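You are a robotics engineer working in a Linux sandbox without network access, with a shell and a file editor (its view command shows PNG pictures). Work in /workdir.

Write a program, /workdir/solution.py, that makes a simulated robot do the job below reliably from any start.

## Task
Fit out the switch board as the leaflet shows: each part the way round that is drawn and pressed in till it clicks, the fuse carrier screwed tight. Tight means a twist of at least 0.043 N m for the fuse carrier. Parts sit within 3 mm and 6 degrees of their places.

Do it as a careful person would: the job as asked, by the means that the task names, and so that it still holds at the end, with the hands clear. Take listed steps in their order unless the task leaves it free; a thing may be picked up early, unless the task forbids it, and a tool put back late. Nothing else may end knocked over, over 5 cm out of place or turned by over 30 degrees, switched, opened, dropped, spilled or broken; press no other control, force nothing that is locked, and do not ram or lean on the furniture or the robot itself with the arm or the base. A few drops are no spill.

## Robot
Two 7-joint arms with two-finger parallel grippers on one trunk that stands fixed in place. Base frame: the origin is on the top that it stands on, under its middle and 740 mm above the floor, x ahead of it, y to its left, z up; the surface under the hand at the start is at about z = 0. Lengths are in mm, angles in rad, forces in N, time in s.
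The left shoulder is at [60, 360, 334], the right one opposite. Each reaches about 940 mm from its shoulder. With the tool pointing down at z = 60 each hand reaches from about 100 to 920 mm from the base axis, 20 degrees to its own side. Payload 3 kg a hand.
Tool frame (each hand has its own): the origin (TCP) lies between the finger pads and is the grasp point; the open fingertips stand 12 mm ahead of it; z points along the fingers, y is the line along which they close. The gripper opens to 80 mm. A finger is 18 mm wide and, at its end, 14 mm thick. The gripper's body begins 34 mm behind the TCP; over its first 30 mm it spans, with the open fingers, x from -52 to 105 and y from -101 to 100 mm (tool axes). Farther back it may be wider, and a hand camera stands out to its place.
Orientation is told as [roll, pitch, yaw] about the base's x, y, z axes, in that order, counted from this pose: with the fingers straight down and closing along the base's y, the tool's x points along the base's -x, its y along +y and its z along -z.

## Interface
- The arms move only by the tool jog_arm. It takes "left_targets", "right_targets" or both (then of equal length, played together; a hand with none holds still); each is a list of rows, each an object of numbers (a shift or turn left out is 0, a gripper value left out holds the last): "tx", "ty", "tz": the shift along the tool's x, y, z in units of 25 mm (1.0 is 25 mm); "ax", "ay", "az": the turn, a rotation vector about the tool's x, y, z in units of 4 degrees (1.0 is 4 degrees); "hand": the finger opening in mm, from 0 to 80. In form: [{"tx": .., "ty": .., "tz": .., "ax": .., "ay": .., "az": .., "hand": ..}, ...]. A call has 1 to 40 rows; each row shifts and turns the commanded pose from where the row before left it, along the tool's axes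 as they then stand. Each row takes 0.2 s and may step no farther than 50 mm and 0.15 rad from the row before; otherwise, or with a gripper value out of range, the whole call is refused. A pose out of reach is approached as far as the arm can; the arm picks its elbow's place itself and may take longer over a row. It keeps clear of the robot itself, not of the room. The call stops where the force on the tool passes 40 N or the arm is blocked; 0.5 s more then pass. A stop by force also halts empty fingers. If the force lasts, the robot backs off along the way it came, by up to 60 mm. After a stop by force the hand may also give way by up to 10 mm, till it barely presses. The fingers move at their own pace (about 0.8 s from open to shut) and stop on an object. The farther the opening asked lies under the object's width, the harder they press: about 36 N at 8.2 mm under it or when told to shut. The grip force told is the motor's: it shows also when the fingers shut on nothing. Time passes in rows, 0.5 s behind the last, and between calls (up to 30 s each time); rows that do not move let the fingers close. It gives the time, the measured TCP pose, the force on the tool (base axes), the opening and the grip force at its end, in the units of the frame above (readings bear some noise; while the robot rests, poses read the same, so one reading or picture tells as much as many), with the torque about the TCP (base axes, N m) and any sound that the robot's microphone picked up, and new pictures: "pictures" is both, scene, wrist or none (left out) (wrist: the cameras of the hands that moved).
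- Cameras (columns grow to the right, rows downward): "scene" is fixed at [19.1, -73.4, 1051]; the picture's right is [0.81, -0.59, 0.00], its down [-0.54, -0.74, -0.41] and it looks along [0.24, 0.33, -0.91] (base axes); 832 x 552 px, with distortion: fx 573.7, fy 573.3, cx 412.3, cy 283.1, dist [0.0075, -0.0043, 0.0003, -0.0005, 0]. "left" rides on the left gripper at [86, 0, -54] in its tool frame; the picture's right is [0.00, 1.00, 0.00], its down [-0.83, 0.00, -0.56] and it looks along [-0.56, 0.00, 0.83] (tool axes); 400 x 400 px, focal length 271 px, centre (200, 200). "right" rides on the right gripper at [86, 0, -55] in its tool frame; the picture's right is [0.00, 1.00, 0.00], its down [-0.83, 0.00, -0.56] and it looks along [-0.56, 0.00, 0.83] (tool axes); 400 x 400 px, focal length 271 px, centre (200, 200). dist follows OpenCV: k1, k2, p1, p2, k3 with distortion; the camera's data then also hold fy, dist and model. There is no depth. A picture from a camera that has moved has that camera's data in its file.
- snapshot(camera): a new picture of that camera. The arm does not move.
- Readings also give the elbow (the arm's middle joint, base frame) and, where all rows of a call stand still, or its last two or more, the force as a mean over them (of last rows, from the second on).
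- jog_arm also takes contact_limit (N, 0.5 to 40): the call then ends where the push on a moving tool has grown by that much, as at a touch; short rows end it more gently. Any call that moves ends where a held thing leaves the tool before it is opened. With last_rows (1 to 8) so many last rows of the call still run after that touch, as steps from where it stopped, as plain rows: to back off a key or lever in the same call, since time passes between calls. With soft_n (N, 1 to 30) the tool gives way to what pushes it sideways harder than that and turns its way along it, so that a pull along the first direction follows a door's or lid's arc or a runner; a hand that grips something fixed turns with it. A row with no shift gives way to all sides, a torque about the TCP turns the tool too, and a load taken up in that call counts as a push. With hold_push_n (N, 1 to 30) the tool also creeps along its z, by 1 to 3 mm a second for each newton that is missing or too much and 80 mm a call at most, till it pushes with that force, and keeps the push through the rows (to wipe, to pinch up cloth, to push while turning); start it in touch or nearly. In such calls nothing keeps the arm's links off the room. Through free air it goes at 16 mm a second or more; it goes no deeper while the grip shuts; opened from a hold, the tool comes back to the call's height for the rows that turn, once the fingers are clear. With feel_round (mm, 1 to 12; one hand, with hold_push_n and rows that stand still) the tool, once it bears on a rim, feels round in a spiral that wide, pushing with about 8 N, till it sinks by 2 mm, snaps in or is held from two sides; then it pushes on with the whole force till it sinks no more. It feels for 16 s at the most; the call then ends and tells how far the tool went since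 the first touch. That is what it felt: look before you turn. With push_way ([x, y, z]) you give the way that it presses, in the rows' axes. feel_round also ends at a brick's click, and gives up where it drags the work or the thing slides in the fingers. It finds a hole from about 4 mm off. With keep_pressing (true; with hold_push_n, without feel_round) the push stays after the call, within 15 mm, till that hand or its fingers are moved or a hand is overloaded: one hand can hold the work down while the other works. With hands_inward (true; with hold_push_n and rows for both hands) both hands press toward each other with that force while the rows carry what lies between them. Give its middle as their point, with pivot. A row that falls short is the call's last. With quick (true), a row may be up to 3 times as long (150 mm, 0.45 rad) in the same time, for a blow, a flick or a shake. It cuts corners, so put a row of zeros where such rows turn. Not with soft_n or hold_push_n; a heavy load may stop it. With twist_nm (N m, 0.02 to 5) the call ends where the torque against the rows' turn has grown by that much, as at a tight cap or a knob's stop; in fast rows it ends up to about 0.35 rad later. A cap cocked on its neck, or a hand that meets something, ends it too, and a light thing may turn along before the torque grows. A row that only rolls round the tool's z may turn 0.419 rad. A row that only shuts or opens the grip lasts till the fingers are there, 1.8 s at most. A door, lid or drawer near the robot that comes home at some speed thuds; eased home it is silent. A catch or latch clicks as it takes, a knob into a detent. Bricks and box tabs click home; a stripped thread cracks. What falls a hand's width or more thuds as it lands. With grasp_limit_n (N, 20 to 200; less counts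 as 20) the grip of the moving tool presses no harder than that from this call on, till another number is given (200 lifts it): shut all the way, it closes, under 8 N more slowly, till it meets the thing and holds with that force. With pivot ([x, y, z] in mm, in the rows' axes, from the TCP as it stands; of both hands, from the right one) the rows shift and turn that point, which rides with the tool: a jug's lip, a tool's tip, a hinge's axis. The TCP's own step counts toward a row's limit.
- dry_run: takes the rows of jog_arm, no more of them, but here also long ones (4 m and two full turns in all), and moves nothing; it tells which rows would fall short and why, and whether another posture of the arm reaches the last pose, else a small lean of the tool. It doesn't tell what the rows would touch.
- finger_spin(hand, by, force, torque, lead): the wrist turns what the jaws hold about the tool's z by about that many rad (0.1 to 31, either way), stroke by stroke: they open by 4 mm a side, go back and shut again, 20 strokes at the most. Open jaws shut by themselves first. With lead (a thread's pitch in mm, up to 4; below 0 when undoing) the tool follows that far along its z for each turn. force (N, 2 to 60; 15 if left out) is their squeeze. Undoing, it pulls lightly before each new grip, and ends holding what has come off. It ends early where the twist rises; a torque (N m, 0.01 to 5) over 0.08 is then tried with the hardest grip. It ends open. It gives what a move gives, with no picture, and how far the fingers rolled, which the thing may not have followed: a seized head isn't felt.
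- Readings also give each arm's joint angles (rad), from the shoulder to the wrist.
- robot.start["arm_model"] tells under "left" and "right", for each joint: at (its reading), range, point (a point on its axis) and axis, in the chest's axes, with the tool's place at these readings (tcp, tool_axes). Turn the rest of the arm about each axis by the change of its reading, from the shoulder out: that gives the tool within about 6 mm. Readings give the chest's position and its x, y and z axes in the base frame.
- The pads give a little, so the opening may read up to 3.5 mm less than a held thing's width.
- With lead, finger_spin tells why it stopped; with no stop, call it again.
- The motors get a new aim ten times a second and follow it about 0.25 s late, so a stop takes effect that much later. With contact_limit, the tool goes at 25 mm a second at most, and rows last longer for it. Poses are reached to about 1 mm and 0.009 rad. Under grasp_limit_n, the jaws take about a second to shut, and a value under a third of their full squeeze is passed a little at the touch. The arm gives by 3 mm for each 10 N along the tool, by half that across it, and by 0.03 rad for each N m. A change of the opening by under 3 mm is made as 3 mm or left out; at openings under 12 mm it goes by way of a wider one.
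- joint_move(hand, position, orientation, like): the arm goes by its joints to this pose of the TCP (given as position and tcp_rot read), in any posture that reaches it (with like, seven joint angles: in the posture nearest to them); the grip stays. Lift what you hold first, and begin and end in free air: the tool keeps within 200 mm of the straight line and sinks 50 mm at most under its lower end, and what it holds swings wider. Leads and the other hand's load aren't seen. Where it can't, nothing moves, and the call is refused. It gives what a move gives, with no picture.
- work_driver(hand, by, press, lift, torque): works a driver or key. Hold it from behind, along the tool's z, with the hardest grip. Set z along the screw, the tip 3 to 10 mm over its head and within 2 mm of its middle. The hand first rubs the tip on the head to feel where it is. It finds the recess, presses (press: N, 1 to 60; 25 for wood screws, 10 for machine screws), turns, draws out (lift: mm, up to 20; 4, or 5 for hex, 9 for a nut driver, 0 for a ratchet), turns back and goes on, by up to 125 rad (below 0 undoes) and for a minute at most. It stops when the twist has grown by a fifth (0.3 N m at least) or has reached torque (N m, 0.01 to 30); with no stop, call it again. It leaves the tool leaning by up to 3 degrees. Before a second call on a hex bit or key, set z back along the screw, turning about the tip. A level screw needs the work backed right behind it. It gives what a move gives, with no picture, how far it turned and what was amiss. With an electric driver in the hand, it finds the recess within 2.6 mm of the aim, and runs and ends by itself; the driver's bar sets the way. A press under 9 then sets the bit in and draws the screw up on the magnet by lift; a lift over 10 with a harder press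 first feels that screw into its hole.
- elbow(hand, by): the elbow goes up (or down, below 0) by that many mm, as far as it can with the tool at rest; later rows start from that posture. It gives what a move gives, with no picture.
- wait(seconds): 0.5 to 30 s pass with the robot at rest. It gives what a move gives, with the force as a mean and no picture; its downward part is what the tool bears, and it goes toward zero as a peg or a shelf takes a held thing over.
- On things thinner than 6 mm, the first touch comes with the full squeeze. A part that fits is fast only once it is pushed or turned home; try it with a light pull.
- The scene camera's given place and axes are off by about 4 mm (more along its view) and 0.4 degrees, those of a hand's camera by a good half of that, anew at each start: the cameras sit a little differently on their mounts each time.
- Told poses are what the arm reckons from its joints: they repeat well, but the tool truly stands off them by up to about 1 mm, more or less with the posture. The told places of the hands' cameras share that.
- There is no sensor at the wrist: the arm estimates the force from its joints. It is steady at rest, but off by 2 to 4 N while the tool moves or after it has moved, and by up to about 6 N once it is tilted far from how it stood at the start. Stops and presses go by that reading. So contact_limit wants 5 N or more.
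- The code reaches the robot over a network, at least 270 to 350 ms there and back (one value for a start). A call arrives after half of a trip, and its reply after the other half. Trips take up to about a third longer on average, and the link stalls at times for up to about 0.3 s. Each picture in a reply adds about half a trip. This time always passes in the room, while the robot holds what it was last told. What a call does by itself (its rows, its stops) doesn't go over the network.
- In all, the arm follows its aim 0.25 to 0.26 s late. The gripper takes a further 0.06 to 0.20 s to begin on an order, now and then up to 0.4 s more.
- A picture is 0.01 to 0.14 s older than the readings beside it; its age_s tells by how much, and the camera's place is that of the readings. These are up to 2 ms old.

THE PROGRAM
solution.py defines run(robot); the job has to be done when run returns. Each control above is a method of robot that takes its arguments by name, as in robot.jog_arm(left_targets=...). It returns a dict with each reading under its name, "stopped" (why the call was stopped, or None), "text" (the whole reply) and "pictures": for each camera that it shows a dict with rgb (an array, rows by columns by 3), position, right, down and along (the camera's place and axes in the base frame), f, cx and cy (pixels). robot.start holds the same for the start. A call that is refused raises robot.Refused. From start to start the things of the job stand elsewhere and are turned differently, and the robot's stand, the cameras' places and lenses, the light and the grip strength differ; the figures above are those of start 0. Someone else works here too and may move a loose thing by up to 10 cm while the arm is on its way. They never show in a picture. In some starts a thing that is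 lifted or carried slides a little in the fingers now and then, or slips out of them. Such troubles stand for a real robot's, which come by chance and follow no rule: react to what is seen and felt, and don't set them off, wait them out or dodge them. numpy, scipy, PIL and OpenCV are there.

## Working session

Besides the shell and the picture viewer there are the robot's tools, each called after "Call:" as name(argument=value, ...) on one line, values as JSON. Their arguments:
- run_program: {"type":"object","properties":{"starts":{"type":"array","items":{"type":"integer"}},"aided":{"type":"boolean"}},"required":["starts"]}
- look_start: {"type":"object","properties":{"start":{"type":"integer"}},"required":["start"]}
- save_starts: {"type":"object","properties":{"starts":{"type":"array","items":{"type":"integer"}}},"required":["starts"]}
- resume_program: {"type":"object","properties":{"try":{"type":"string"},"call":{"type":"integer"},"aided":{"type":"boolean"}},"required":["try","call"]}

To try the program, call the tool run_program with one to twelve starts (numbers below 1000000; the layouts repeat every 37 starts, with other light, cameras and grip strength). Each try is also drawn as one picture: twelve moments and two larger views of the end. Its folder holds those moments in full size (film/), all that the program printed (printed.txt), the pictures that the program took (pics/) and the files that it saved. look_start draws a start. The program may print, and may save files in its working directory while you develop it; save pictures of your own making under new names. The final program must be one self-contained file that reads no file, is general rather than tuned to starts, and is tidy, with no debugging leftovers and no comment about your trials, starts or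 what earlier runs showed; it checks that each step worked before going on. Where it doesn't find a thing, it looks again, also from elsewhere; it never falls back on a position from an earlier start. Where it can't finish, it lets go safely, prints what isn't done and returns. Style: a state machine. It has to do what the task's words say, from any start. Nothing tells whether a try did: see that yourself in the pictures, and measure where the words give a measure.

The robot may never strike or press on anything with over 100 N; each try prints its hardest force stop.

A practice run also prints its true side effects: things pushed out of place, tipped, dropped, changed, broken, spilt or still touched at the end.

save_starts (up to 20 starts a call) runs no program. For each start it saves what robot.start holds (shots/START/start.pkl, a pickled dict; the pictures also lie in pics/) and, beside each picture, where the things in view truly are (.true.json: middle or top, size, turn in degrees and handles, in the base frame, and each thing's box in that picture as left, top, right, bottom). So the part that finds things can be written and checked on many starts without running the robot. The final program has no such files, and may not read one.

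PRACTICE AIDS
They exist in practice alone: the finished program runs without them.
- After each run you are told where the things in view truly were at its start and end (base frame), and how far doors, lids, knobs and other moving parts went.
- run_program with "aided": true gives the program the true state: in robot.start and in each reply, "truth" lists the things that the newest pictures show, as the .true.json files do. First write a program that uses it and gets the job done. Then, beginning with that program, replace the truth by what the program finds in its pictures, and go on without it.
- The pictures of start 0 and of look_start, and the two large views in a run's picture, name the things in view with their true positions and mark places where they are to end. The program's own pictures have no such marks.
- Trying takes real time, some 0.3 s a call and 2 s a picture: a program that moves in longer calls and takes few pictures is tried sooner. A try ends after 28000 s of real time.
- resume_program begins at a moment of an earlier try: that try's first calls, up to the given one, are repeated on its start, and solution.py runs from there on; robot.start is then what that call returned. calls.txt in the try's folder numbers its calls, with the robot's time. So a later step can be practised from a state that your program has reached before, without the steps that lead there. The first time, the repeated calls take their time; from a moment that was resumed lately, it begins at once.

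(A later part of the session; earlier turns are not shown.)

```bash
cd /workdir && cat > dev/ends.py <<'EOF'
import sys,glob,cv2,numpy as np
ims=[]
for d in sorted(glob.glob(f'runs/{sys.argv[1]}_*')):
    f=sorted(glob.glob(d+'/pics/*t.png'),key=lambda f:int(f.split('/')[-1].split('_')[0]))[-1]
    im=cv2.imread(f); im=np.uint8(255*(im/255)**.7); cv2.putText(im,d[-3:],(5,22),0,.7,(0,255,255),2); ims.append(im)
while len(ims)%4: ims.append(ims[0]*0)
cv2.imwrite('/tmp/a.png',np.vstack([np.hstack(ims[i:i+4]) for i in range(0,len(ims),4)]))
EOF
python3 dev/ends.py 055
```

```text
(no output)
```

View /tmp/a.png

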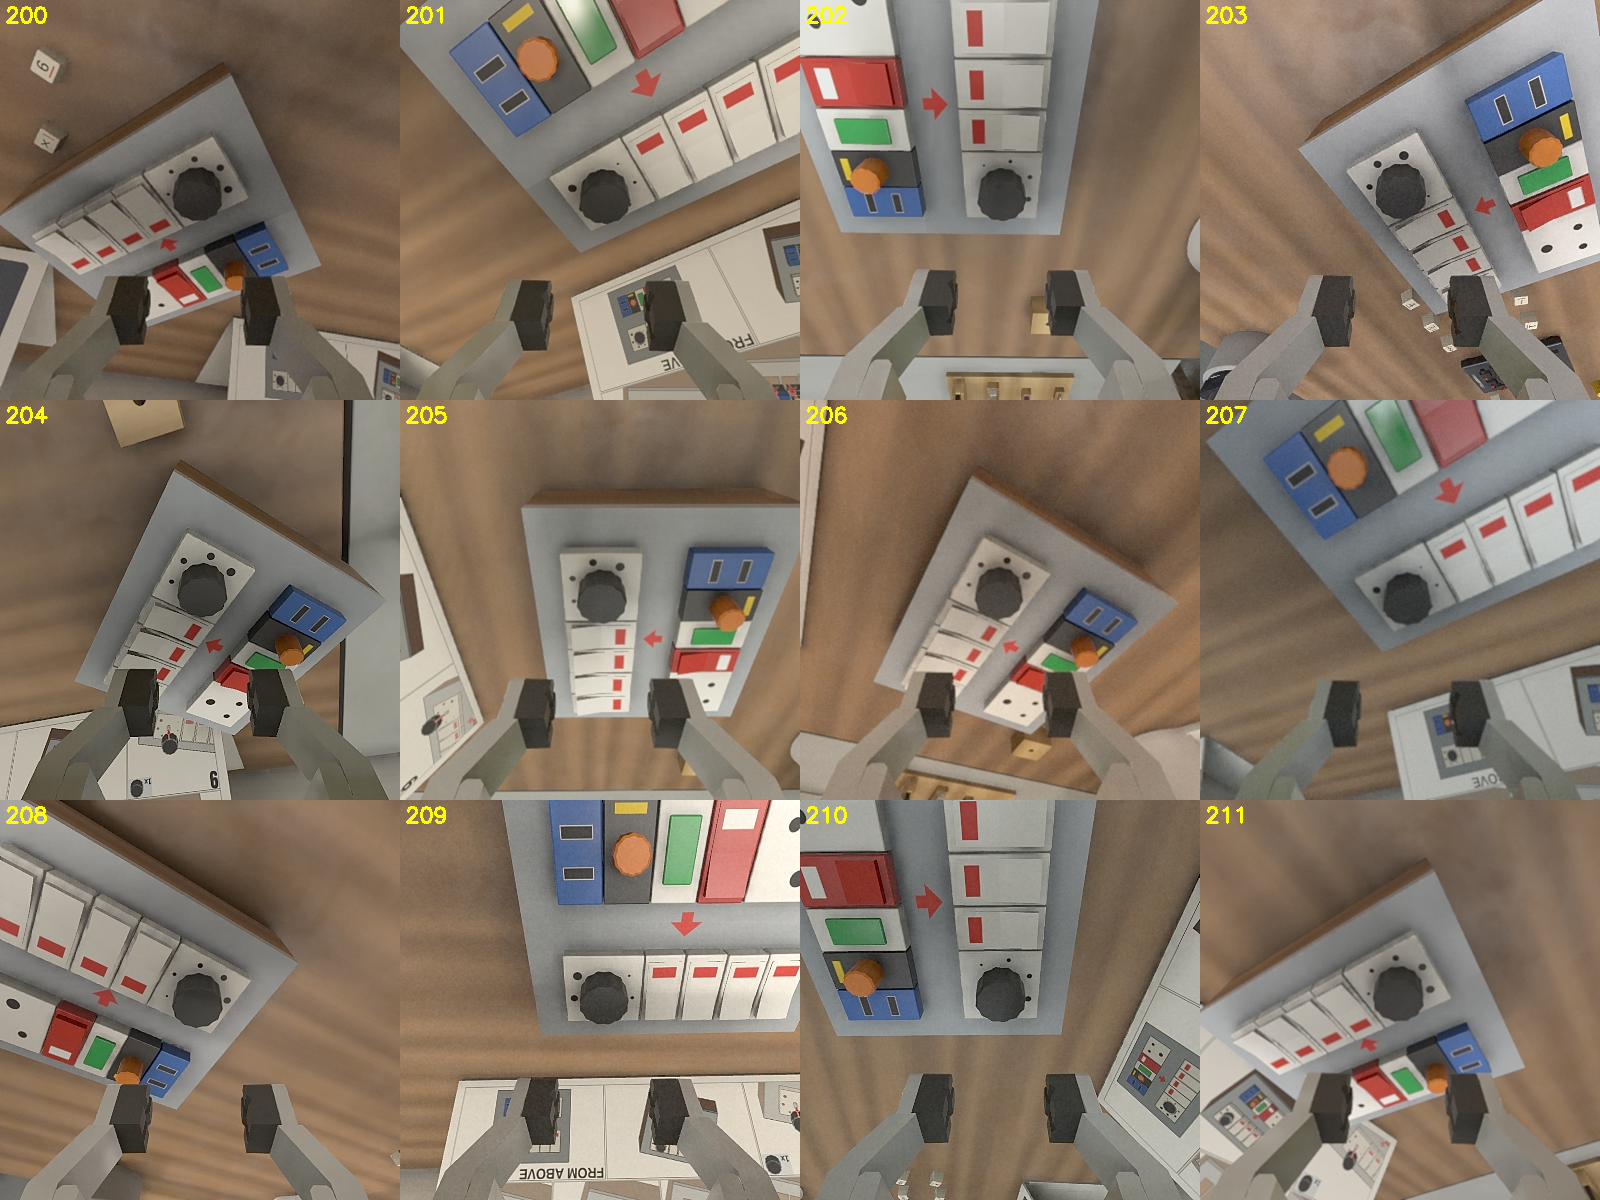

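Call:
run_program(starts=[212,213,214,215,216,217,218,219,220,221,222,223])

```text
start 212: the program ran to its end; ended at 1506 s after 694 calls; force stops 0; side effects: none; picture: runs/056_start212/film.png
truly, at the start (base frame, mm): wooden back box middle [358.0, 330.0, 25.0], turned -90.0 degrees; grid plate middle [421.0, 570.0, 8.0], turned -98.0 degrees; white switch middle [386.0, 60.0, 11.0], turned 64.0 degrees; white switch middle [472.0, 51.0, 11.0], turned -180.0 degrees; white switch middle [227.0, 298.0, 11.0], turned -99.0 degrees; white switch middle [317.0, -25.0, 11.0], turned 21.0 degrees; fan regulator middle [377.0, 163.0, 22.0], turned -122.0 degrees; socket module middle [196.0, 133.0, 16.0], turned 28.0 degrees; red switch middle [461.0, 122.0, 11.0], turned -51.0 degrees; pilot lamp middle [498.0, 259.0, 11.0], turned -143.0 degrees; fuse holder middle [186.0, -58.0, 11.0], turned 116.0 degrees; charging port middle [299.0, 62.0, 11.0], turned -71.0 degrees; fuse carrier middle [220.0, 570.0, 8.0], turned 89.0 degrees; regulator knob middle [501.0, 335.0, 8.0], turned -42.0 degrees; leaflet middle [645.0, 317.0, 133.0], turned -91.0 degrees; fuse stand middle [263.0, 585.0, 12.0], turned -90.0 degrees
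truly, at the end (base frame, mm): wooden back box middle [375.0, 182.0, 25.0], turned 0.0 degrees; grid plate middle [375.0, 182.0, 50.0], turned -180.0 degrees; white switch middle [364.0, 145.0, 54.0], turned -179.0 degrees; white switch middle [411.0, 146.0, 55.0], turned -180.0 degrees; white switch middle [387.0, 145.0, 55.0], turned -180.0 degrees; white switch middle [434.0, 146.0, 55.0], turned -179.0 degrees; fan regulator middle [329.0, 145.0, 58.0], turned -180.0 degrees; socket module middle [422.0, 219.0, 52.0], turned -180.0 degrees; red switch middle [387.0, 219.0, 55.0], turned -179.0 degrees; pilot lamp middle [363.0, 219.0, 54.0], turned -180.0 degrees; fuse holder middle [340.0, 219.0, 53.0], turned -180.0 degrees; charging port middle [316.0, 219.0, 53.0], turned -180.0 degrees; fuse carrier middle [340.0, 219.0, 67.0], turned -154.0 degrees; regulator knob middle [329.0, 145.0, 77.0], turned -110.0 degrees; fuse stand middle [263.0, 585.0, 12.0], turned -90.0 degrees; key chart middle [587.0, -310.0, 133.0], turned -90.0 degrees
FETCH: the grid plate is not where it was

start 213: the program ran to its end; ended at 1235 s after 629 calls; force stops 0; side effects: none; picture: runs/056_start213/film.png
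truly, at the start (base frame, mm): wooden back box middle [358.0, 130.0, 25.0], turned -90.0 degrees; grid plate middle [404.0, 345.0, 8.0], turned -102.0 degrees; white switch middle [190.0, 155.0, 11.0], turned -157.0 degrees; white switch middle [329.0, 5.0, 11.0], turned -82.0 degrees; white switch middle [324.0, -120.0, 11.0], turned -61.0 degrees; white switch middle [133.0, 30.0, 11.0], turned -58.0 degrees; fan regulator middle [485.0, 95.0, 22.0], turned 34.0 degrees; socket module middle [400.0, -187.0, 16.0], turned 163.0 degrees; red switch middle [215.0, 25.0, 11.0], turned -63.0 degrees; pilot lamp middle [446.0, -52.0, 11.0], turned 45.0 degrees; fuse holder middle [241.0, -163.0, 11.0], turned -160.0 degrees; charging port middle [274.0, -56.0, 11.0], turned -81.0 degrees; fuse carrier middle [269.0, 314.0, 8.0], turned 88.0 degrees; regulator knob middle [214.0, 330.0, 8.0], turned -149.0 degrees; leaflet middle [633.0, 126.0, 133.0], turned -89.0 degrees; power module middle [329.0, 595.0, 30.0], turned -180.0 degrees
truly, at the end (base frame, mm): wooden back box middle [358.0, 132.0, 25.0], turned -90.0 degrees; grid plate middle [358.0, 132.0, 50.0], turned -90.0 degrees; white switch middle [395.0, 167.0, 54.0], turned -90.0 degrees; white switch middle [395.0, 143.0, 55.0], turned -90.0 degrees; white switch middle [395.0, 190.0, 55.0], turned -90.0 degrees; white switch middle [395.0, 120.0, 55.0], turned -90.0 degrees; fan regulator middle [395.0, 85.0, 58.0], turned -90.0 degrees; socket module middle [321.0, 179.0, 53.0], turned -90.0 degrees; red switch middle [321.0, 143.0, 55.0], turned -90.0 degrees; pilot lamp middle [321.0, 120.0, 53.0], turned -90.0 degrees; fuse holder middle [321.0, 96.0, 52.0], turned -90.0 degrees; charging port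 middle [321.0, 73.0, 52.0], turned -90.0 degrees; fuse carrier middle [321.0, 96.0, 66.0], turned -147.0 degrees; regulator knob middle [395.0, 85.0, 77.0], turned -149.0 degrees; network card middle [329.0, 694.0, 36.0], turned 180.0 degrees; drive middle [382.0, 595.0, 58.0], turned -180.0 degrees

start 214: the program ran to its end; ended at 1258 s after 622 calls; force stops 0; side effects: none; picture: runs/056_start214/film.png
truly, at the start (base frame, mm): wooden back box middle [338.0, 93.0, 25.0], turned -87.0 degrees; grid plate middle [414.0, 310.0, 8.0], turned -84.0 degrees; white switch middle [134.0, 4.0, 11.0], turned -139.0 degrees; white switch middle [432.0, -191.0, 11.0], turned 12.0 degrees; white switch middle [436.0, -88.0, 11.0], turned 50.0 degrees; white switch middle [383.0, -265.0, 11.0], turned -137.0 degrees; fan regulator middle [493.0, 119.0, 22.0], turned 129.0 degrees; socket module middle [522.0, -224.0, 16.0], turned -25.0 degrees; red switch middle [253.0, -228.0, 11.0], turned -55.0 degrees; pilot lamp middle [239.0, -56.0, 11.0], turned -57.0 degrees; fuse holder middle [134.0, 125.0, 11.0], turned 78.0 degrees; charging port middle [369.0, -134.0, 11.0], turned -6.0 degrees; fuse carrier middle [481.0, 45.0, 8.0], turned -173.0 degrees; regulator knob middle [209.0, 63.0, 8.0], turned 152.0 degrees; leaflet middle [646.0, 63.0, 133.0], turned -91.0 degrees; fuse stand middle [263.0, 335.0, 12.0], turned -90.0 degrees
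truly, at the end (base frame, mm): wooden back box middle [339.0, 94.0, 25.0], turned -88.0 degrees; grid plate middle [339.0, 94.0, 50.0], turned -88.0 degrees; white switch middle [376.0, 84.0, 55.0], turned -88.0 degrees; white switch middle [375.0, 108.0, 55.0], turned -87.0 degrees; white switch middle [374.0, 131.0, 55.0], turned -88.0 degrees; white switch middle [373.0, 155.0, 55.0], turned -88.0 degrees; fan regulator middle [378.0, 49.0, 58.0], turned -88.0 degrees; socket module middle [300.0, 140.0, 52.0], turned -87.0 degrees; red switch middle [301.0, 105.0, 55.0], turned -87.0 degrees; pilot lamp middle [302.0, 81.0, 54.0], turned -88.0 degrees; fuse holder middle [303.0, 58.0, 52.0], turned -88.0 degrees; charging port middle [304.0, 34.0, 53.0], turned 92.0 degrees; fuse carrier middle [303.0, 58.0, 66.0], turned -174.0 degrees; regulator knob middle [378.0, 49.0, 77.0], turned 80.0 degrees; network card middle [328.0, 644.0, 36.0], turned -180.0 degrees; drive middle [382.0, 645.0, 58.0], turned -180.0 degrees
FETCH: the white switch is not where it was

start 215: the program ran to its end; ended at 1259 s after 613 calls; force stops 0; side effects: none; picture: runs/056_start215/film.png
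truly, at the start (base frame, mm): wooden back box middle [394.0, 415.0, 25.0], turned 69.0 degrees; grid plate middle [441.0, 643.0, 8.0], turned -91.0 degrees; white switch middle [421.0, 75.0, 11.0], turned -29.0 degrees; white switch middle [229.0, 453.0, 11.0], turned 180.0 degrees; white switch middle [392.0, 210.0, 11.0], turned 83.0 degrees; white switch middle [590.0, 179.0, 11.0], turned -94.0 degrees; fan regulator middle [216.0, 350.0, 22.0], turned 97.0 degrees; socket module middle [263.0, 68.0, 16.0], turned -78.0 degrees; red switch middle [521.0, 86.0, 11.0], turned -103.0 degrees; pilot lamp middle [188.0, 92.0, 11.0], turned -40.0 degrees; fuse holder middle [188.0, 217.0, 11.0], turned -47.0 degrees; charging port middle [339.0, 53.0, 11.0], turned 61.0 degrees; fuse carrier middle [189.0, 646.0, 8.0], turned -136.0 degrees; fuse stand middle [263.0, 685.0, 12.0], turned -90.0 degrees; wireless adaptor middle [276.0, 895.0, 28.0], turned -90.0 degrees; coin cell middle [223.0, 895.0, 18.0], turned -90.0 degrees
truly, at the end (base frame, mm): wooden back box middle [451.0, 355.0, 25.0], turned 91.0 degrees; grid plate middle [451.0, 355.0, 50.0], turned -89.0 degrees; white switch middle [488.0, 391.0, 54.0], turned -89.0 degrees; white switch middle [489.0, 344.0, 54.0], turned -88.0 degrees; white switch middle [488.0, 367.0, 55.0], turned -88.0 degrees; white switch middle [487.0, 414.0, 54.0], turned -89.0 degrees; fan regulator middle [489.0, 309.0, 58.0], turned -89.0 degrees; socket module middle [413.0, 401.0, 52.0], turned -89.0 degrees; red switch middle [414.0, 366.0, 55.0], turned -89.0 degrees; pilot lamp middle [415.0, 343.0, 54.0], turned -89.0 degrees; fuse holder middle [415.0, 319.0, 53.0], turned -89.0 degrees; charging port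 middle [415.0, 296.0, 53.0], turned -89.0 degrees; fuse carrier middle [415.0, 319.0, 67.0], turned -114.0 degrees; regulator knob middle [489.0, 309.0, 77.0], turned 20.0 degrees; fuse stand middle [263.0, 685.0, 12.0], turned -90.0 degrees

start 216: the program ran to its end; ended at 1277 s after 636 calls; force stops 0; side effects: none; picture: runs/056_start216/film.png
truly, at the start (base frame, mm): wooden back box middle [358.0, 230.0, 25.0], turned -90.0 degrees; grid plate middle [411.0, 461.0, 8.0], turned -115.0 degrees; white switch middle [490.0, 223.0, 11.0], turned -124.0 degrees; white switch middle [117.0, 200.0, 11.0], turned 135.0 degrees; white switch middle [184.0, 144.0, 11.0], turned 166.0 degrees; white switch middle [385.0, 43.0, 11.0], turned -136.0 degrees; fan regulator middle [274.0, -109.0, 22.0], turned 91.0 degrees; socket module middle [460.0, 0.0, 16.0], turned -165.0 degrees; red switch middle [199.0, -92.0, 11.0], turned 95.0 degrees; pilot lamp middle [175.0, -24.0, 11.0], turned 47.0 degrees; fuse holder middle [285.0, 55.0, 11.0], turned -78.0 degrees; charging port middle [367.0, -77.0, 11.0], turned -58.0 degrees; fuse carrier middle [228.0, 218.0, 8.0], turned -84.0 degrees; regulator knob middle [244.0, 371.0, 8.0], turned 51.0 degrees; leaflet middle [648.0, 261.0, 133.0], turned -89.0 degrees; fuse stand middle [263.0, 485.0, 12.0], turned -90.0 degrees
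truly, at the end (base frame, mm): wooden back box middle [403.0, 133.0, 25.0], turned -135.0 degrees; grid plate middle [403.0, 133.0, 50.0], turned -135.0 degrees; white switch middle [421.0, 98.0, 54.0], turned -134.0 degrees; white switch middle [437.0, 115.0, 55.0], turned -135.0 degrees; white switch middle [454.0, 132.0, 55.0], turned -134.0 degrees; white switch middle [470.0, 149.0, 54.0], turned -134.0 degrees; fan regulator middle [396.0, 73.0, 58.0], turned -135.0 degrees; socket module middle [409.0, 192.0, 52.0], turned -135.0 degrees; red switch middle [384.0, 167.0, 55.0], turned -134.0 degrees; pilot lamp middle [368.0, 150.0, 54.0], turned -135.0 degrees; fuse holder middle [351.0, 133.0, 52.0], turned -135.0 degrees; charging port middle [335.0, 117.0, 53.0], turned -135.0 degrees; fuse carrier middle [351.0, 133.0, 66.0], turned -70.0 degrees; regulator knob middle [396.0, 73.0, 77.0], turned 27.0 degrees; drive middle [382.0, 695.0, 58.0], turned -180.0 degrees; wireless adaptor middle [276.0, 695.0, 28.0], turned -90.0 degrees

start 217: the program ran to its end; ended at 1199 s after 591 calls; force stops 0; side effects: none; picture: runs/056_start217/film.png
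truly, at the start (base frame, mm): wooden back box middle [430.0, 167.0, 25.0], turned 99.0 degrees; grid plate middle [398.0, 463.0, 8.0], turned -82.0 degrees; white switch middle [516.0, -34.0, 11.0], turned -21.0 degrees; white switch middle [345.0, -117.0, 11.0], turned 176.0 degrees; white switch middle [178.0, 50.0, 11.0], turned -18.0 degrees; white switch middle [329.0, -25.0, 11.0], turned -137.0 degrees; fan regulator middle [94.0, 114.0, 22.0], turned -109.0 degrees; socket module middle [237.0, -102.0, 16.0], turned 94.0 degrees; red switch middle [287.0, 78.0, 11.0], turned 143.0 degrees; pilot lamp middle [260.0, -14.0, 11.0], turned -164.0 degrees; fuse holder middle [179.0, 280.0, 11.0], turned -122.0 degrees; charging port middle [182.0, 170.0, 11.0], turned -102.0 degrees; fuse carrier middle [430.0, 315.0, 8.0], turned -116.0 degrees; regulator knob middle [267.0, 177.0, 8.0], turned 114.0 degrees; leaflet middle [638.0, 239.0, 133.0], turned -90.0 degrees; fuse stand middle [263.0, 485.0, 12.0], turned -90.0 degrees
truly, at the end (base frame, mm): wooden back box middle [427.0, 168.0, 25.0], turned 100.0 degrees; grid plate middle [427.0, 168.0, 50.0], turned -80.0 degrees; white switch middle [466.0, 163.0, 54.0], turned -80.0 degrees; white switch middle [462.0, 186.0, 55.0], turned -80.0 degrees; white switch middle [458.0, 209.0, 54.0], turned -80.0 degrees; white switch middle [454.0, 232.0, 55.0], turned -80.0 degrees; fan regulator middle [471.0, 128.0, 58.0], turned -81.0 degrees; socket module middle [383.0, 208.0, 52.0], turned -80.0 degrees; red switch middle [389.0, 174.0, 55.0], turned -80.0 degrees; pilot lamp middle [393.0, 150.0, 54.0], turned 100.0 degrees; fuse holder middle [397.0, 127.0, 53.0], turned -80.0 degrees; charging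 port middle [401.0, 104.0, 53.0], turned -81.0 degrees; fuse carrier middle [397.0, 127.0, 67.0], turned -139.0 degrees; regulator knob middle [471.0, 128.0, 77.0], turned 96.0 degrees; drive middle [382.0, 695.0, 58.0], turned -180.0 degrees; wireless adaptor middle [276.0, 695.0, 28.0], turned -90.0 degrees
FETCH: the fan regulator is not where it was

start 218: the program ran to its end; ended at 1208 s after 611 calls; force stops 0; side effects: none; picture: runs/056_start218/film.png
truly, at the start (base frame, mm): wooden back box middle [407.0, 208.0, 25.0], turned -179.0 degrees; grid plate middle [399.0, 423.0, 8.0], turned 97.0 degrees; white switch middle [251.0, 213.0, 11.0], turned 140.0 degrees; white switch middle [227.0, 47.0, 11.0], turned -38.0 degrees; white switch middle [328.0, 75.0, 11.0], turned -50.0 degrees; white switch middle [324.0, -97.0, 11.0], turned 43.0 degrees; fan regulator middle [107.0, -44.0, 22.0], turned -15.0 degrees; socket module middle [244.0, -124.0, 16.0], turned 142.0 degrees; red switch middle [513.0, -192.0, 11.0], turned 170.0 degrees; pilot lamp middle [331.0, -11.0, 11.0], turned 10.0 degrees; fuse holder middle [170.0, 275.0, 11.0], turned -73.0 degrees; charging port middle [424.0, 46.0, 11.0], turned 158.0 degrees; fuse carrier middle [167.0, 96.0, 8.0], turned 66.0 degrees; regulator knob middle [277.0, 338.0, 8.0], turned -93.0 degrees; leaflet middle [632.0, 110.0, 133.0], turned -87.0 degrees; fuse stand middle [263.0, 435.0, 12.0], turned -90.0 degrees
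truly, at the end (base frame, mm): wooden back box middle [407.0, 204.0, 25.0], turned -179.0 degrees; grid plate middle [407.0, 204.0, 50.0], turned 1.0 degrees; white switch middle [418.0, 242.0, 55.0], turned 1.0 degrees; white switch middle [371.0, 241.0, 54.0], turned 1.0 degrees; white switch middle [395.0, 241.0, 55.0], turned 1.0 degrees; white switch middle [348.0, 241.0, 55.0], turned 1.0 degrees; fan regulator middle [454.0, 242.0, 58.0], turned 1.0 degrees; socket module middle [360.0, 167.0, 52.0], turned 1.0 degrees; red switch middle [396.0, 167.0, 55.0], turned 1.0 degrees; pilot lamp middle [419.0, 168.0, 54.0], turned 1.0 degrees; fuse holder middle [443.0, 168.0, 53.0], turned 1.0 degrees; charging port middle [466.0, 168.0, 53.0], turned 0.0 degrees; fuse carrier middle [443.0, 168.0, 67.0], turned -173.0 degrees; regulator knob middle [454.0, 242.0, 77.0], turned -76.0 degrees; drive middle [382.0, 645.0, 58.0], turned -180.0 degrees; wireless adaptor middle [276.0, 645.0, 28.0], turned -90.0 degrees
FETCH: the socket is not where it was

start 219: the program ran to its end; ended at 1313 s after 649 calls; force stops 0; side effects: none; picture: runs/056_start219/film.png
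truly, at the start (base frame, mm): wooden back box middle [162.0, 92.0, 25.0], turned -180.0 degrees; grid plate middle [399.0, 401.0, 8.0], turned -2.0 degrees; white switch middle [163.0, -40.0, 11.0], turned 21.0 degrees; white switch middle [340.0, -175.0, 11.0], turned 82.0 degrees; white switch middle [150.0, -125.0, 11.0], turned -87.0 degrees; white switch middle [484.0, -239.0, 11.0], turned 167.0 degrees; fan regulator middle [463.0, 33.0, 22.0], turned 108.0 degrees; socket module middle [363.0, 175.0, 16.0], turned -144.0 degrees; red switch middle [257.0, -55.0, 11.0], turned -147.0 degrees; pilot lamp middle [332.0, -58.0, 11.0], turned -55.0 degrees; fuse holder middle [450.0, -76.0, 11.0], turned -140.0 degrees; charging port middle [650.0, -110.0, 11.0], turned 121.0 degrees; fuse carrier middle [272.0, 238.0, 8.0], turned -32.0 degrees; regulator knob middle [436.0, 120.0, 8.0], turned 176.0 degrees; leaflet middle [620.0, 233.0, 133.0], turned -88.0 degrees; key chart middle [587.0, -510.0, 133.0], turned -90.0 degrees
truly, at the end (base frame, mm): wooden back box middle [291.0, 82.0, 25.0], turned 135.0 degrees; grid plate middle [291.0, 82.0, 50.0], turned -45.0 degrees; white switch middle [326.0, 100.0, 55.0], turned -45.0 degrees; white switch middle [293.0, 133.0, 55.0], turned -44.0 degrees; white switch middle [309.0, 116.0, 55.0], turned -45.0 degrees; white switch middle [276.0, 149.0, 55.0], turned -45.0 degrees; fan regulator middle [351.0, 75.0, 58.0], turned -45.0 degrees; socket module middle [232.0, 89.0, 52.0], turned -45.0 degrees; red switch middle [257.0, 64.0, 55.0], turned -45.0 degrees; pilot lamp middle [274.0, 47.0, 54.0], turned -45.0 degrees; fuse holder middle [290.0, 31.0, 53.0], turned -45.0 degrees; charging port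 middle [307.0, 14.0, 52.0], turned -45.0 degrees; fuse carrier middle [290.0, 31.0, 67.0], turned -119.0 degrees; regulator knob middle [351.0, 75.0, 77.0], turned 177.0 degrees; network card middle [329.0, 694.0, 36.0], turned 180.0 degrees; drive middle [382.0, 595.0, 58.0], turned -180.0 degrees

start 220: the program ran to its end; ended at 1279 s after 646 calls; force stops 0; side effects: none; picture: runs/056_start220/film.png
truly, at the start (base frame, mm): wooden back box middle [418.0, 72.0, 25.0], turned 2.0 degrees; grid plate middle [419.0, 331.0, 8.0], turned -92.0 degrees; white switch middle [179.0, -301.0, 11.0], turned 121.0 degrees; white switch middle [209.0, -8.0, 11.0], turned -75.0 degrees; white switch middle [448.0, -101.0, 11.0], turned 23.0 degrees; white switch middle [296.0, -108.0, 11.0], turned 144.0 degrees; fan regulator middle [453.0, -246.0, 22.0], turned -56.0 degrees; socket module middle [555.0, -160.0, 16.0], turned 34.0 degrees; red switch middle [269.0, 115.0, 11.0], turned 140.0 degrees; pilot lamp middle [135.0, -213.0, 11.0], turned -125.0 degrees; fuse holder middle [138.0, 124.0, 11.0], turned 171.0 degrees; charging port middle [244.0, -202.0, 11.0], turned -9.0 degrees; fuse carrier middle [263.0, 180.0, 8.0], turned 98.0 degrees; regulator knob middle [282.0, 28.0, 8.0], turned 147.0 degrees; leaflet middle [625.0, 102.0, 133.0], turned -90.0 degrees; fuse stand middle [263.0, 335.0, 12.0], turned -90.0 degrees
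truly, at the end (base frame, mm): wooden back box middle [419.0, 71.0, 25.0], turned 3.0 degrees; grid plate middle [419.0, 71.0, 50.0], turned -177.0 degrees; white switch middle [409.0, 34.0, 54.0], turned -176.0 degrees; white switch middle [480.0, 38.0, 55.0], turned -176.0 degrees; white switch middle [433.0, 35.0, 54.0], turned -177.0 degrees; white switch middle [456.0, 36.0, 55.0], turned -177.0 degrees; fan regulator middle [374.0, 31.0, 58.0], turned -177.0 degrees; socket module middle [464.0, 111.0, 52.0], turned -177.0 degrees; red switch middle [428.0, 108.0, 55.0], turned -177.0 degrees; pilot lamp middle [405.0, 108.0, 54.0], turned -177.0 degrees; fuse holder middle [381.0, 106.0, 53.0], turned -177.0 degrees; charging port middle [358.0, 105.0, 52.0], turned -177.0 degrees; fuse carrier middle [381.0, 106.0, 66.0], turned 37.0 degrees; regulator knob middle [374.0, 31.0, 77.0], turned 156.0 degrees; network card middle [328.0, 644.0, 36.0], turned -180.0 degrees; drive middle [382.0, 645.0, 58.0], turned -180.0 degrees
SET_DOWN: the knob slipped out of the fingers

start 221: the program ran to its end; ended at 1244 s after 641 calls; force stops 0; side effects: none; picture: runs/056_start221/film.png
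truly, at the start (base frame, mm): wooden back box middle [386.0, 129.0, 25.0], turned -177.0 degrees; grid plate middle [437.0, 373.0, 8.0], turned -92.0 degrees; white switch middle [453.0, -27.0, 11.0], turned 62.0 degrees; white switch middle [315.0, -171.0, 11.0], turned -129.0 degrees; white switch middle [140.0, 87.0, 11.0], turned 169.0 degrees; white switch middle [190.0, 162.0, 11.0], turned -51.0 degrees; fan regulator middle [363.0, -91.0, 22.0], turned 158.0 degrees; socket module middle [540.0, -183.0, 16.0], turned -119.0 degrees; red switch middle [444.0, -248.0, 11.0], turned -5.0 degrees; pilot lamp middle [213.0, -194.0, 11.0], turned 41.0 degrees; fuse holder middle [142.0, 237.0, 11.0], turned 179.0 degrees; charging port middle [164.0, -98.0, 11.0], turned -93.0 degrees; fuse carrier middle [234.0, 327.0, 8.0], turned -119.0 degrees; regulator knob middle [185.0, 384.0, 8.0], turned 140.0 degrees; leaflet middle [642.0, 127.0, 133.0], turned -89.0 degrees; key chart middle [587.0, -510.0, 133.0], turned -90.0 degrees
truly, at the end (base frame, mm): wooden back box middle [389.0, 127.0, 25.0], turned -176.0 degrees; grid plate middle [389.0, 127.0, 50.0], turned -176.0 degrees; white switch middle [380.0, 90.0, 55.0], turned -176.0 degrees; fuse holder middle [351.0, 162.0, 53.0], turned -176.0 degrees; charging port middle [328.0, 160.0, 52.0], turned -176.0 degrees; fuse carrier middle [351.0, 162.0, 67.0], turned -99.0 degrees; drive middle [382.0, 595.0, 58.0], turned -180.0 degrees; key chart middle [587.0, -510.0, 133.0], turned -90.0 degrees; key cap middle [357.0, -405.0, 7.0], turned -107.0 degrees; card holder middle [303.0, 645.0, 14.0], turned -90.0 degrees; key cap middle [301.0, -404.0, 7.0], turned -73.0 degrees
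FETCH: the knob is not where it was

start 222: the program ran to its end; ended at 1479 s after 720 calls; force stops 0; side effects: none; picture: runs/056_start222/film.png
truly, at the start (base frame, mm): wooden back box middle [312.0, 211.0, 25.0], turned -82.0 degrees; grid plate middle [419.0, 453.0, 8.0], turned -75.0 degrees; white switch middle [458.0, -55.0, 11.0], turned 30.0 degrees; white switch middle [205.0, 26.0, 11.0], turned 102.0 degrees; white switch middle [185.0, -92.0, 11.0], turned 137.0 degrees; white switch middle [552.0, -16.0, 11.0], turned 38.0 degrees; fan regulator middle [458.0, 170.0, 22.0], turned -100.0 degrees; socket module middle [377.0, 5.0, 16.0], turned -74.0 degrees; red switch middle [108.0, -40.0, 11.0], turned -10.0 degrees; pilot lamp middle [94.0, 231.0, 11.0], turned -98.0 degrees; fuse holder middle [304.0, -101.0, 11.0], turned -95.0 degrees; charging port middle [482.0, 294.0, 11.0], turned 47.0 degrees; fuse carrier middle [233.0, 427.0, 8.0], turned -14.0 degrees; drive middle [382.0, 695.0, 58.0], turned -180.0 degrees; power module middle [329.0, 695.0, 30.0], turned -180.0 degrees; fuse stand middle [263.0, 485.0, 12.0], turned -90.0 degrees
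truly, at the end (base frame, mm): wooden back box middle [371.0, 40.0, 25.0], turned -45.0 degrees; grid plate middle [371.0, 40.0, 50.0], turned 135.0 degrees; white switch middle [353.0, 6.0, 55.0], turned 135.0 degrees; white switch middle [336.0, 22.0, 55.0], turned 135.0 degrees; white switch middle [386.0, -27.0, 55.0], turned 135.0 degrees; white switch middle [370.0, -11.0, 55.0], turned 135.0 degrees; fan regulator middle [311.0, 47.0, 58.0], turned 135.0 degrees; socket module middle [430.0, 33.0, 52.0], turned 135.0 degrees; red switch middle [405.0, 58.0, 55.0], turned 135.0 degrees; pilot lamp middle [389.0, 75.0, 54.0], turned 135.0 degrees; fuse holder middle [372.0, 91.0, 52.0], turned 135.0 degrees; charging port middle [356.0, 108.0, 52.0], turned 135.0 degrees; fuse carrier middle [372.0, 91.0, 66.0], turned -78.0 degrees; regulator knob middle [311.0, 47.0, 77.0], turned -156.0 degrees; drive middle [382.0, 695.0, 58.0], turned -180.0 degrees; wireless adaptor middle [276.0, 695.0, 28.0], turned -90.0 degrees
FETCH: the white switch is not where it was
FETCH: the socket slipped out of the fingers

start 223: the program ran to its end; ended at 1274 s after 648 calls; force stops 0; side effects: none; picture: runs/056_start223/film.png
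truly, at the start (base frame, mm): wooden back box middle [412.0, 217.0, 25.0], turned -176.0 degrees; grid plate middle [418.0, 426.0, 8.0], turned 10.0 degrees; white switch middle [258.0, 83.0, 11.0], turned -169.0 degrees; white switch middle [302.0, -121.0, 11.0], turned -42.0 degrees; white switch middle [382.0, -99.0, 11.0], turned -52.0 degrees; white switch middle [512.0, -142.0, 11.0], turned -65.0 degrees; fan regulator middle [491.0, 53.0, 22.0], turned -25.0 degrees; socket module middle [339.0, 51.0, 16.0], turned 179.0 degrees; red switch middle [480.0, -49.0, 11.0], turned 13.0 degrees; pilot lamp middle [416.0, 34.0, 11.0], turned -29.0 degrees; fuse holder middle [225.0, 164.0, 11.0], turned 148.0 degrees; charging port middle [112.0, 27.0, 11.0], turned 116.0 degrees; fuse carrier middle [219.0, 250.0, 8.0], turned -103.0 degrees; regulator knob middle [236.0, 14.0, 8.0], turned -20.0 degrees; leaflet middle [642.0, 130.0, 133.0], turned -90.0 degrees; drive middle [382.0, 595.0, 58.0], turned -180.0 degrees
truly, at the end (base frame, mm): wooden back box middle [411.0, 213.0, 25.0], turned -176.0 degrees; grid plate middle [411.0, 213.0, 50.0], turned 4.0 degrees; white switch middle [420.0, 251.0, 54.0], turned 4.0 degrees; white switch middle [350.0, 247.0, 55.0], turned 4.0 degrees; white switch middle [373.0, 248.0, 54.0], turned 4.0 degrees; white switch middle [396.0, 250.0, 54.0], turned 4.0 degrees; fan regulator middle [455.0, 253.0, 58.0], turned 4.0 degrees; socket module middle [366.0, 173.0, 52.0], turned 3.0 degrees; red switch middle [401.0, 176.0, 54.0], turned 4.0 degrees; pilot lamp middle [425.0, 177.0, 54.0], turned 4.0 degrees; fuse holder middle [448.0, 178.0, 52.0], turned 4.0 degrees; charging port middle [471.0, 180.0,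 52.0], turned 4.0 degrees; fuse carrier middle [448.0, 178.0, 66.0], turned -98.0 degrees; regulator knob middle [455.0, 253.0, 77.0], turned 18.0 degrees; network card middle [328.0, 694.0, 36.0], turned -180.0 degrees; drive middle [382.0, 595.0, 58.0], turned -180.0 degrees
FETCH: the pilot lamp is not where it was
```

```bash
cd /workdir && python3 dev/ends.py 056 && python3 - <<'EOF'
import glob,cv2,numpy as np
d='runs/056_start221'
fs=sorted(glob.glob(d+'/pics/*t.png'),key=lambda f:int(f.split('/')[-1].split('_')[0]))
last=cv2.imread(sorted(glob.glob(d+'/film/*'))[-1])
ims=[np.uint8(255*(cv2.imread(f)/255)**.7) for f in (fs[-3],fs[-1])]
cv2.imwrite('/tmp/b.png',np.hstack(ims+[cv2.resize(last,(640,400))]))
EOF
```

```text
(no output)
```

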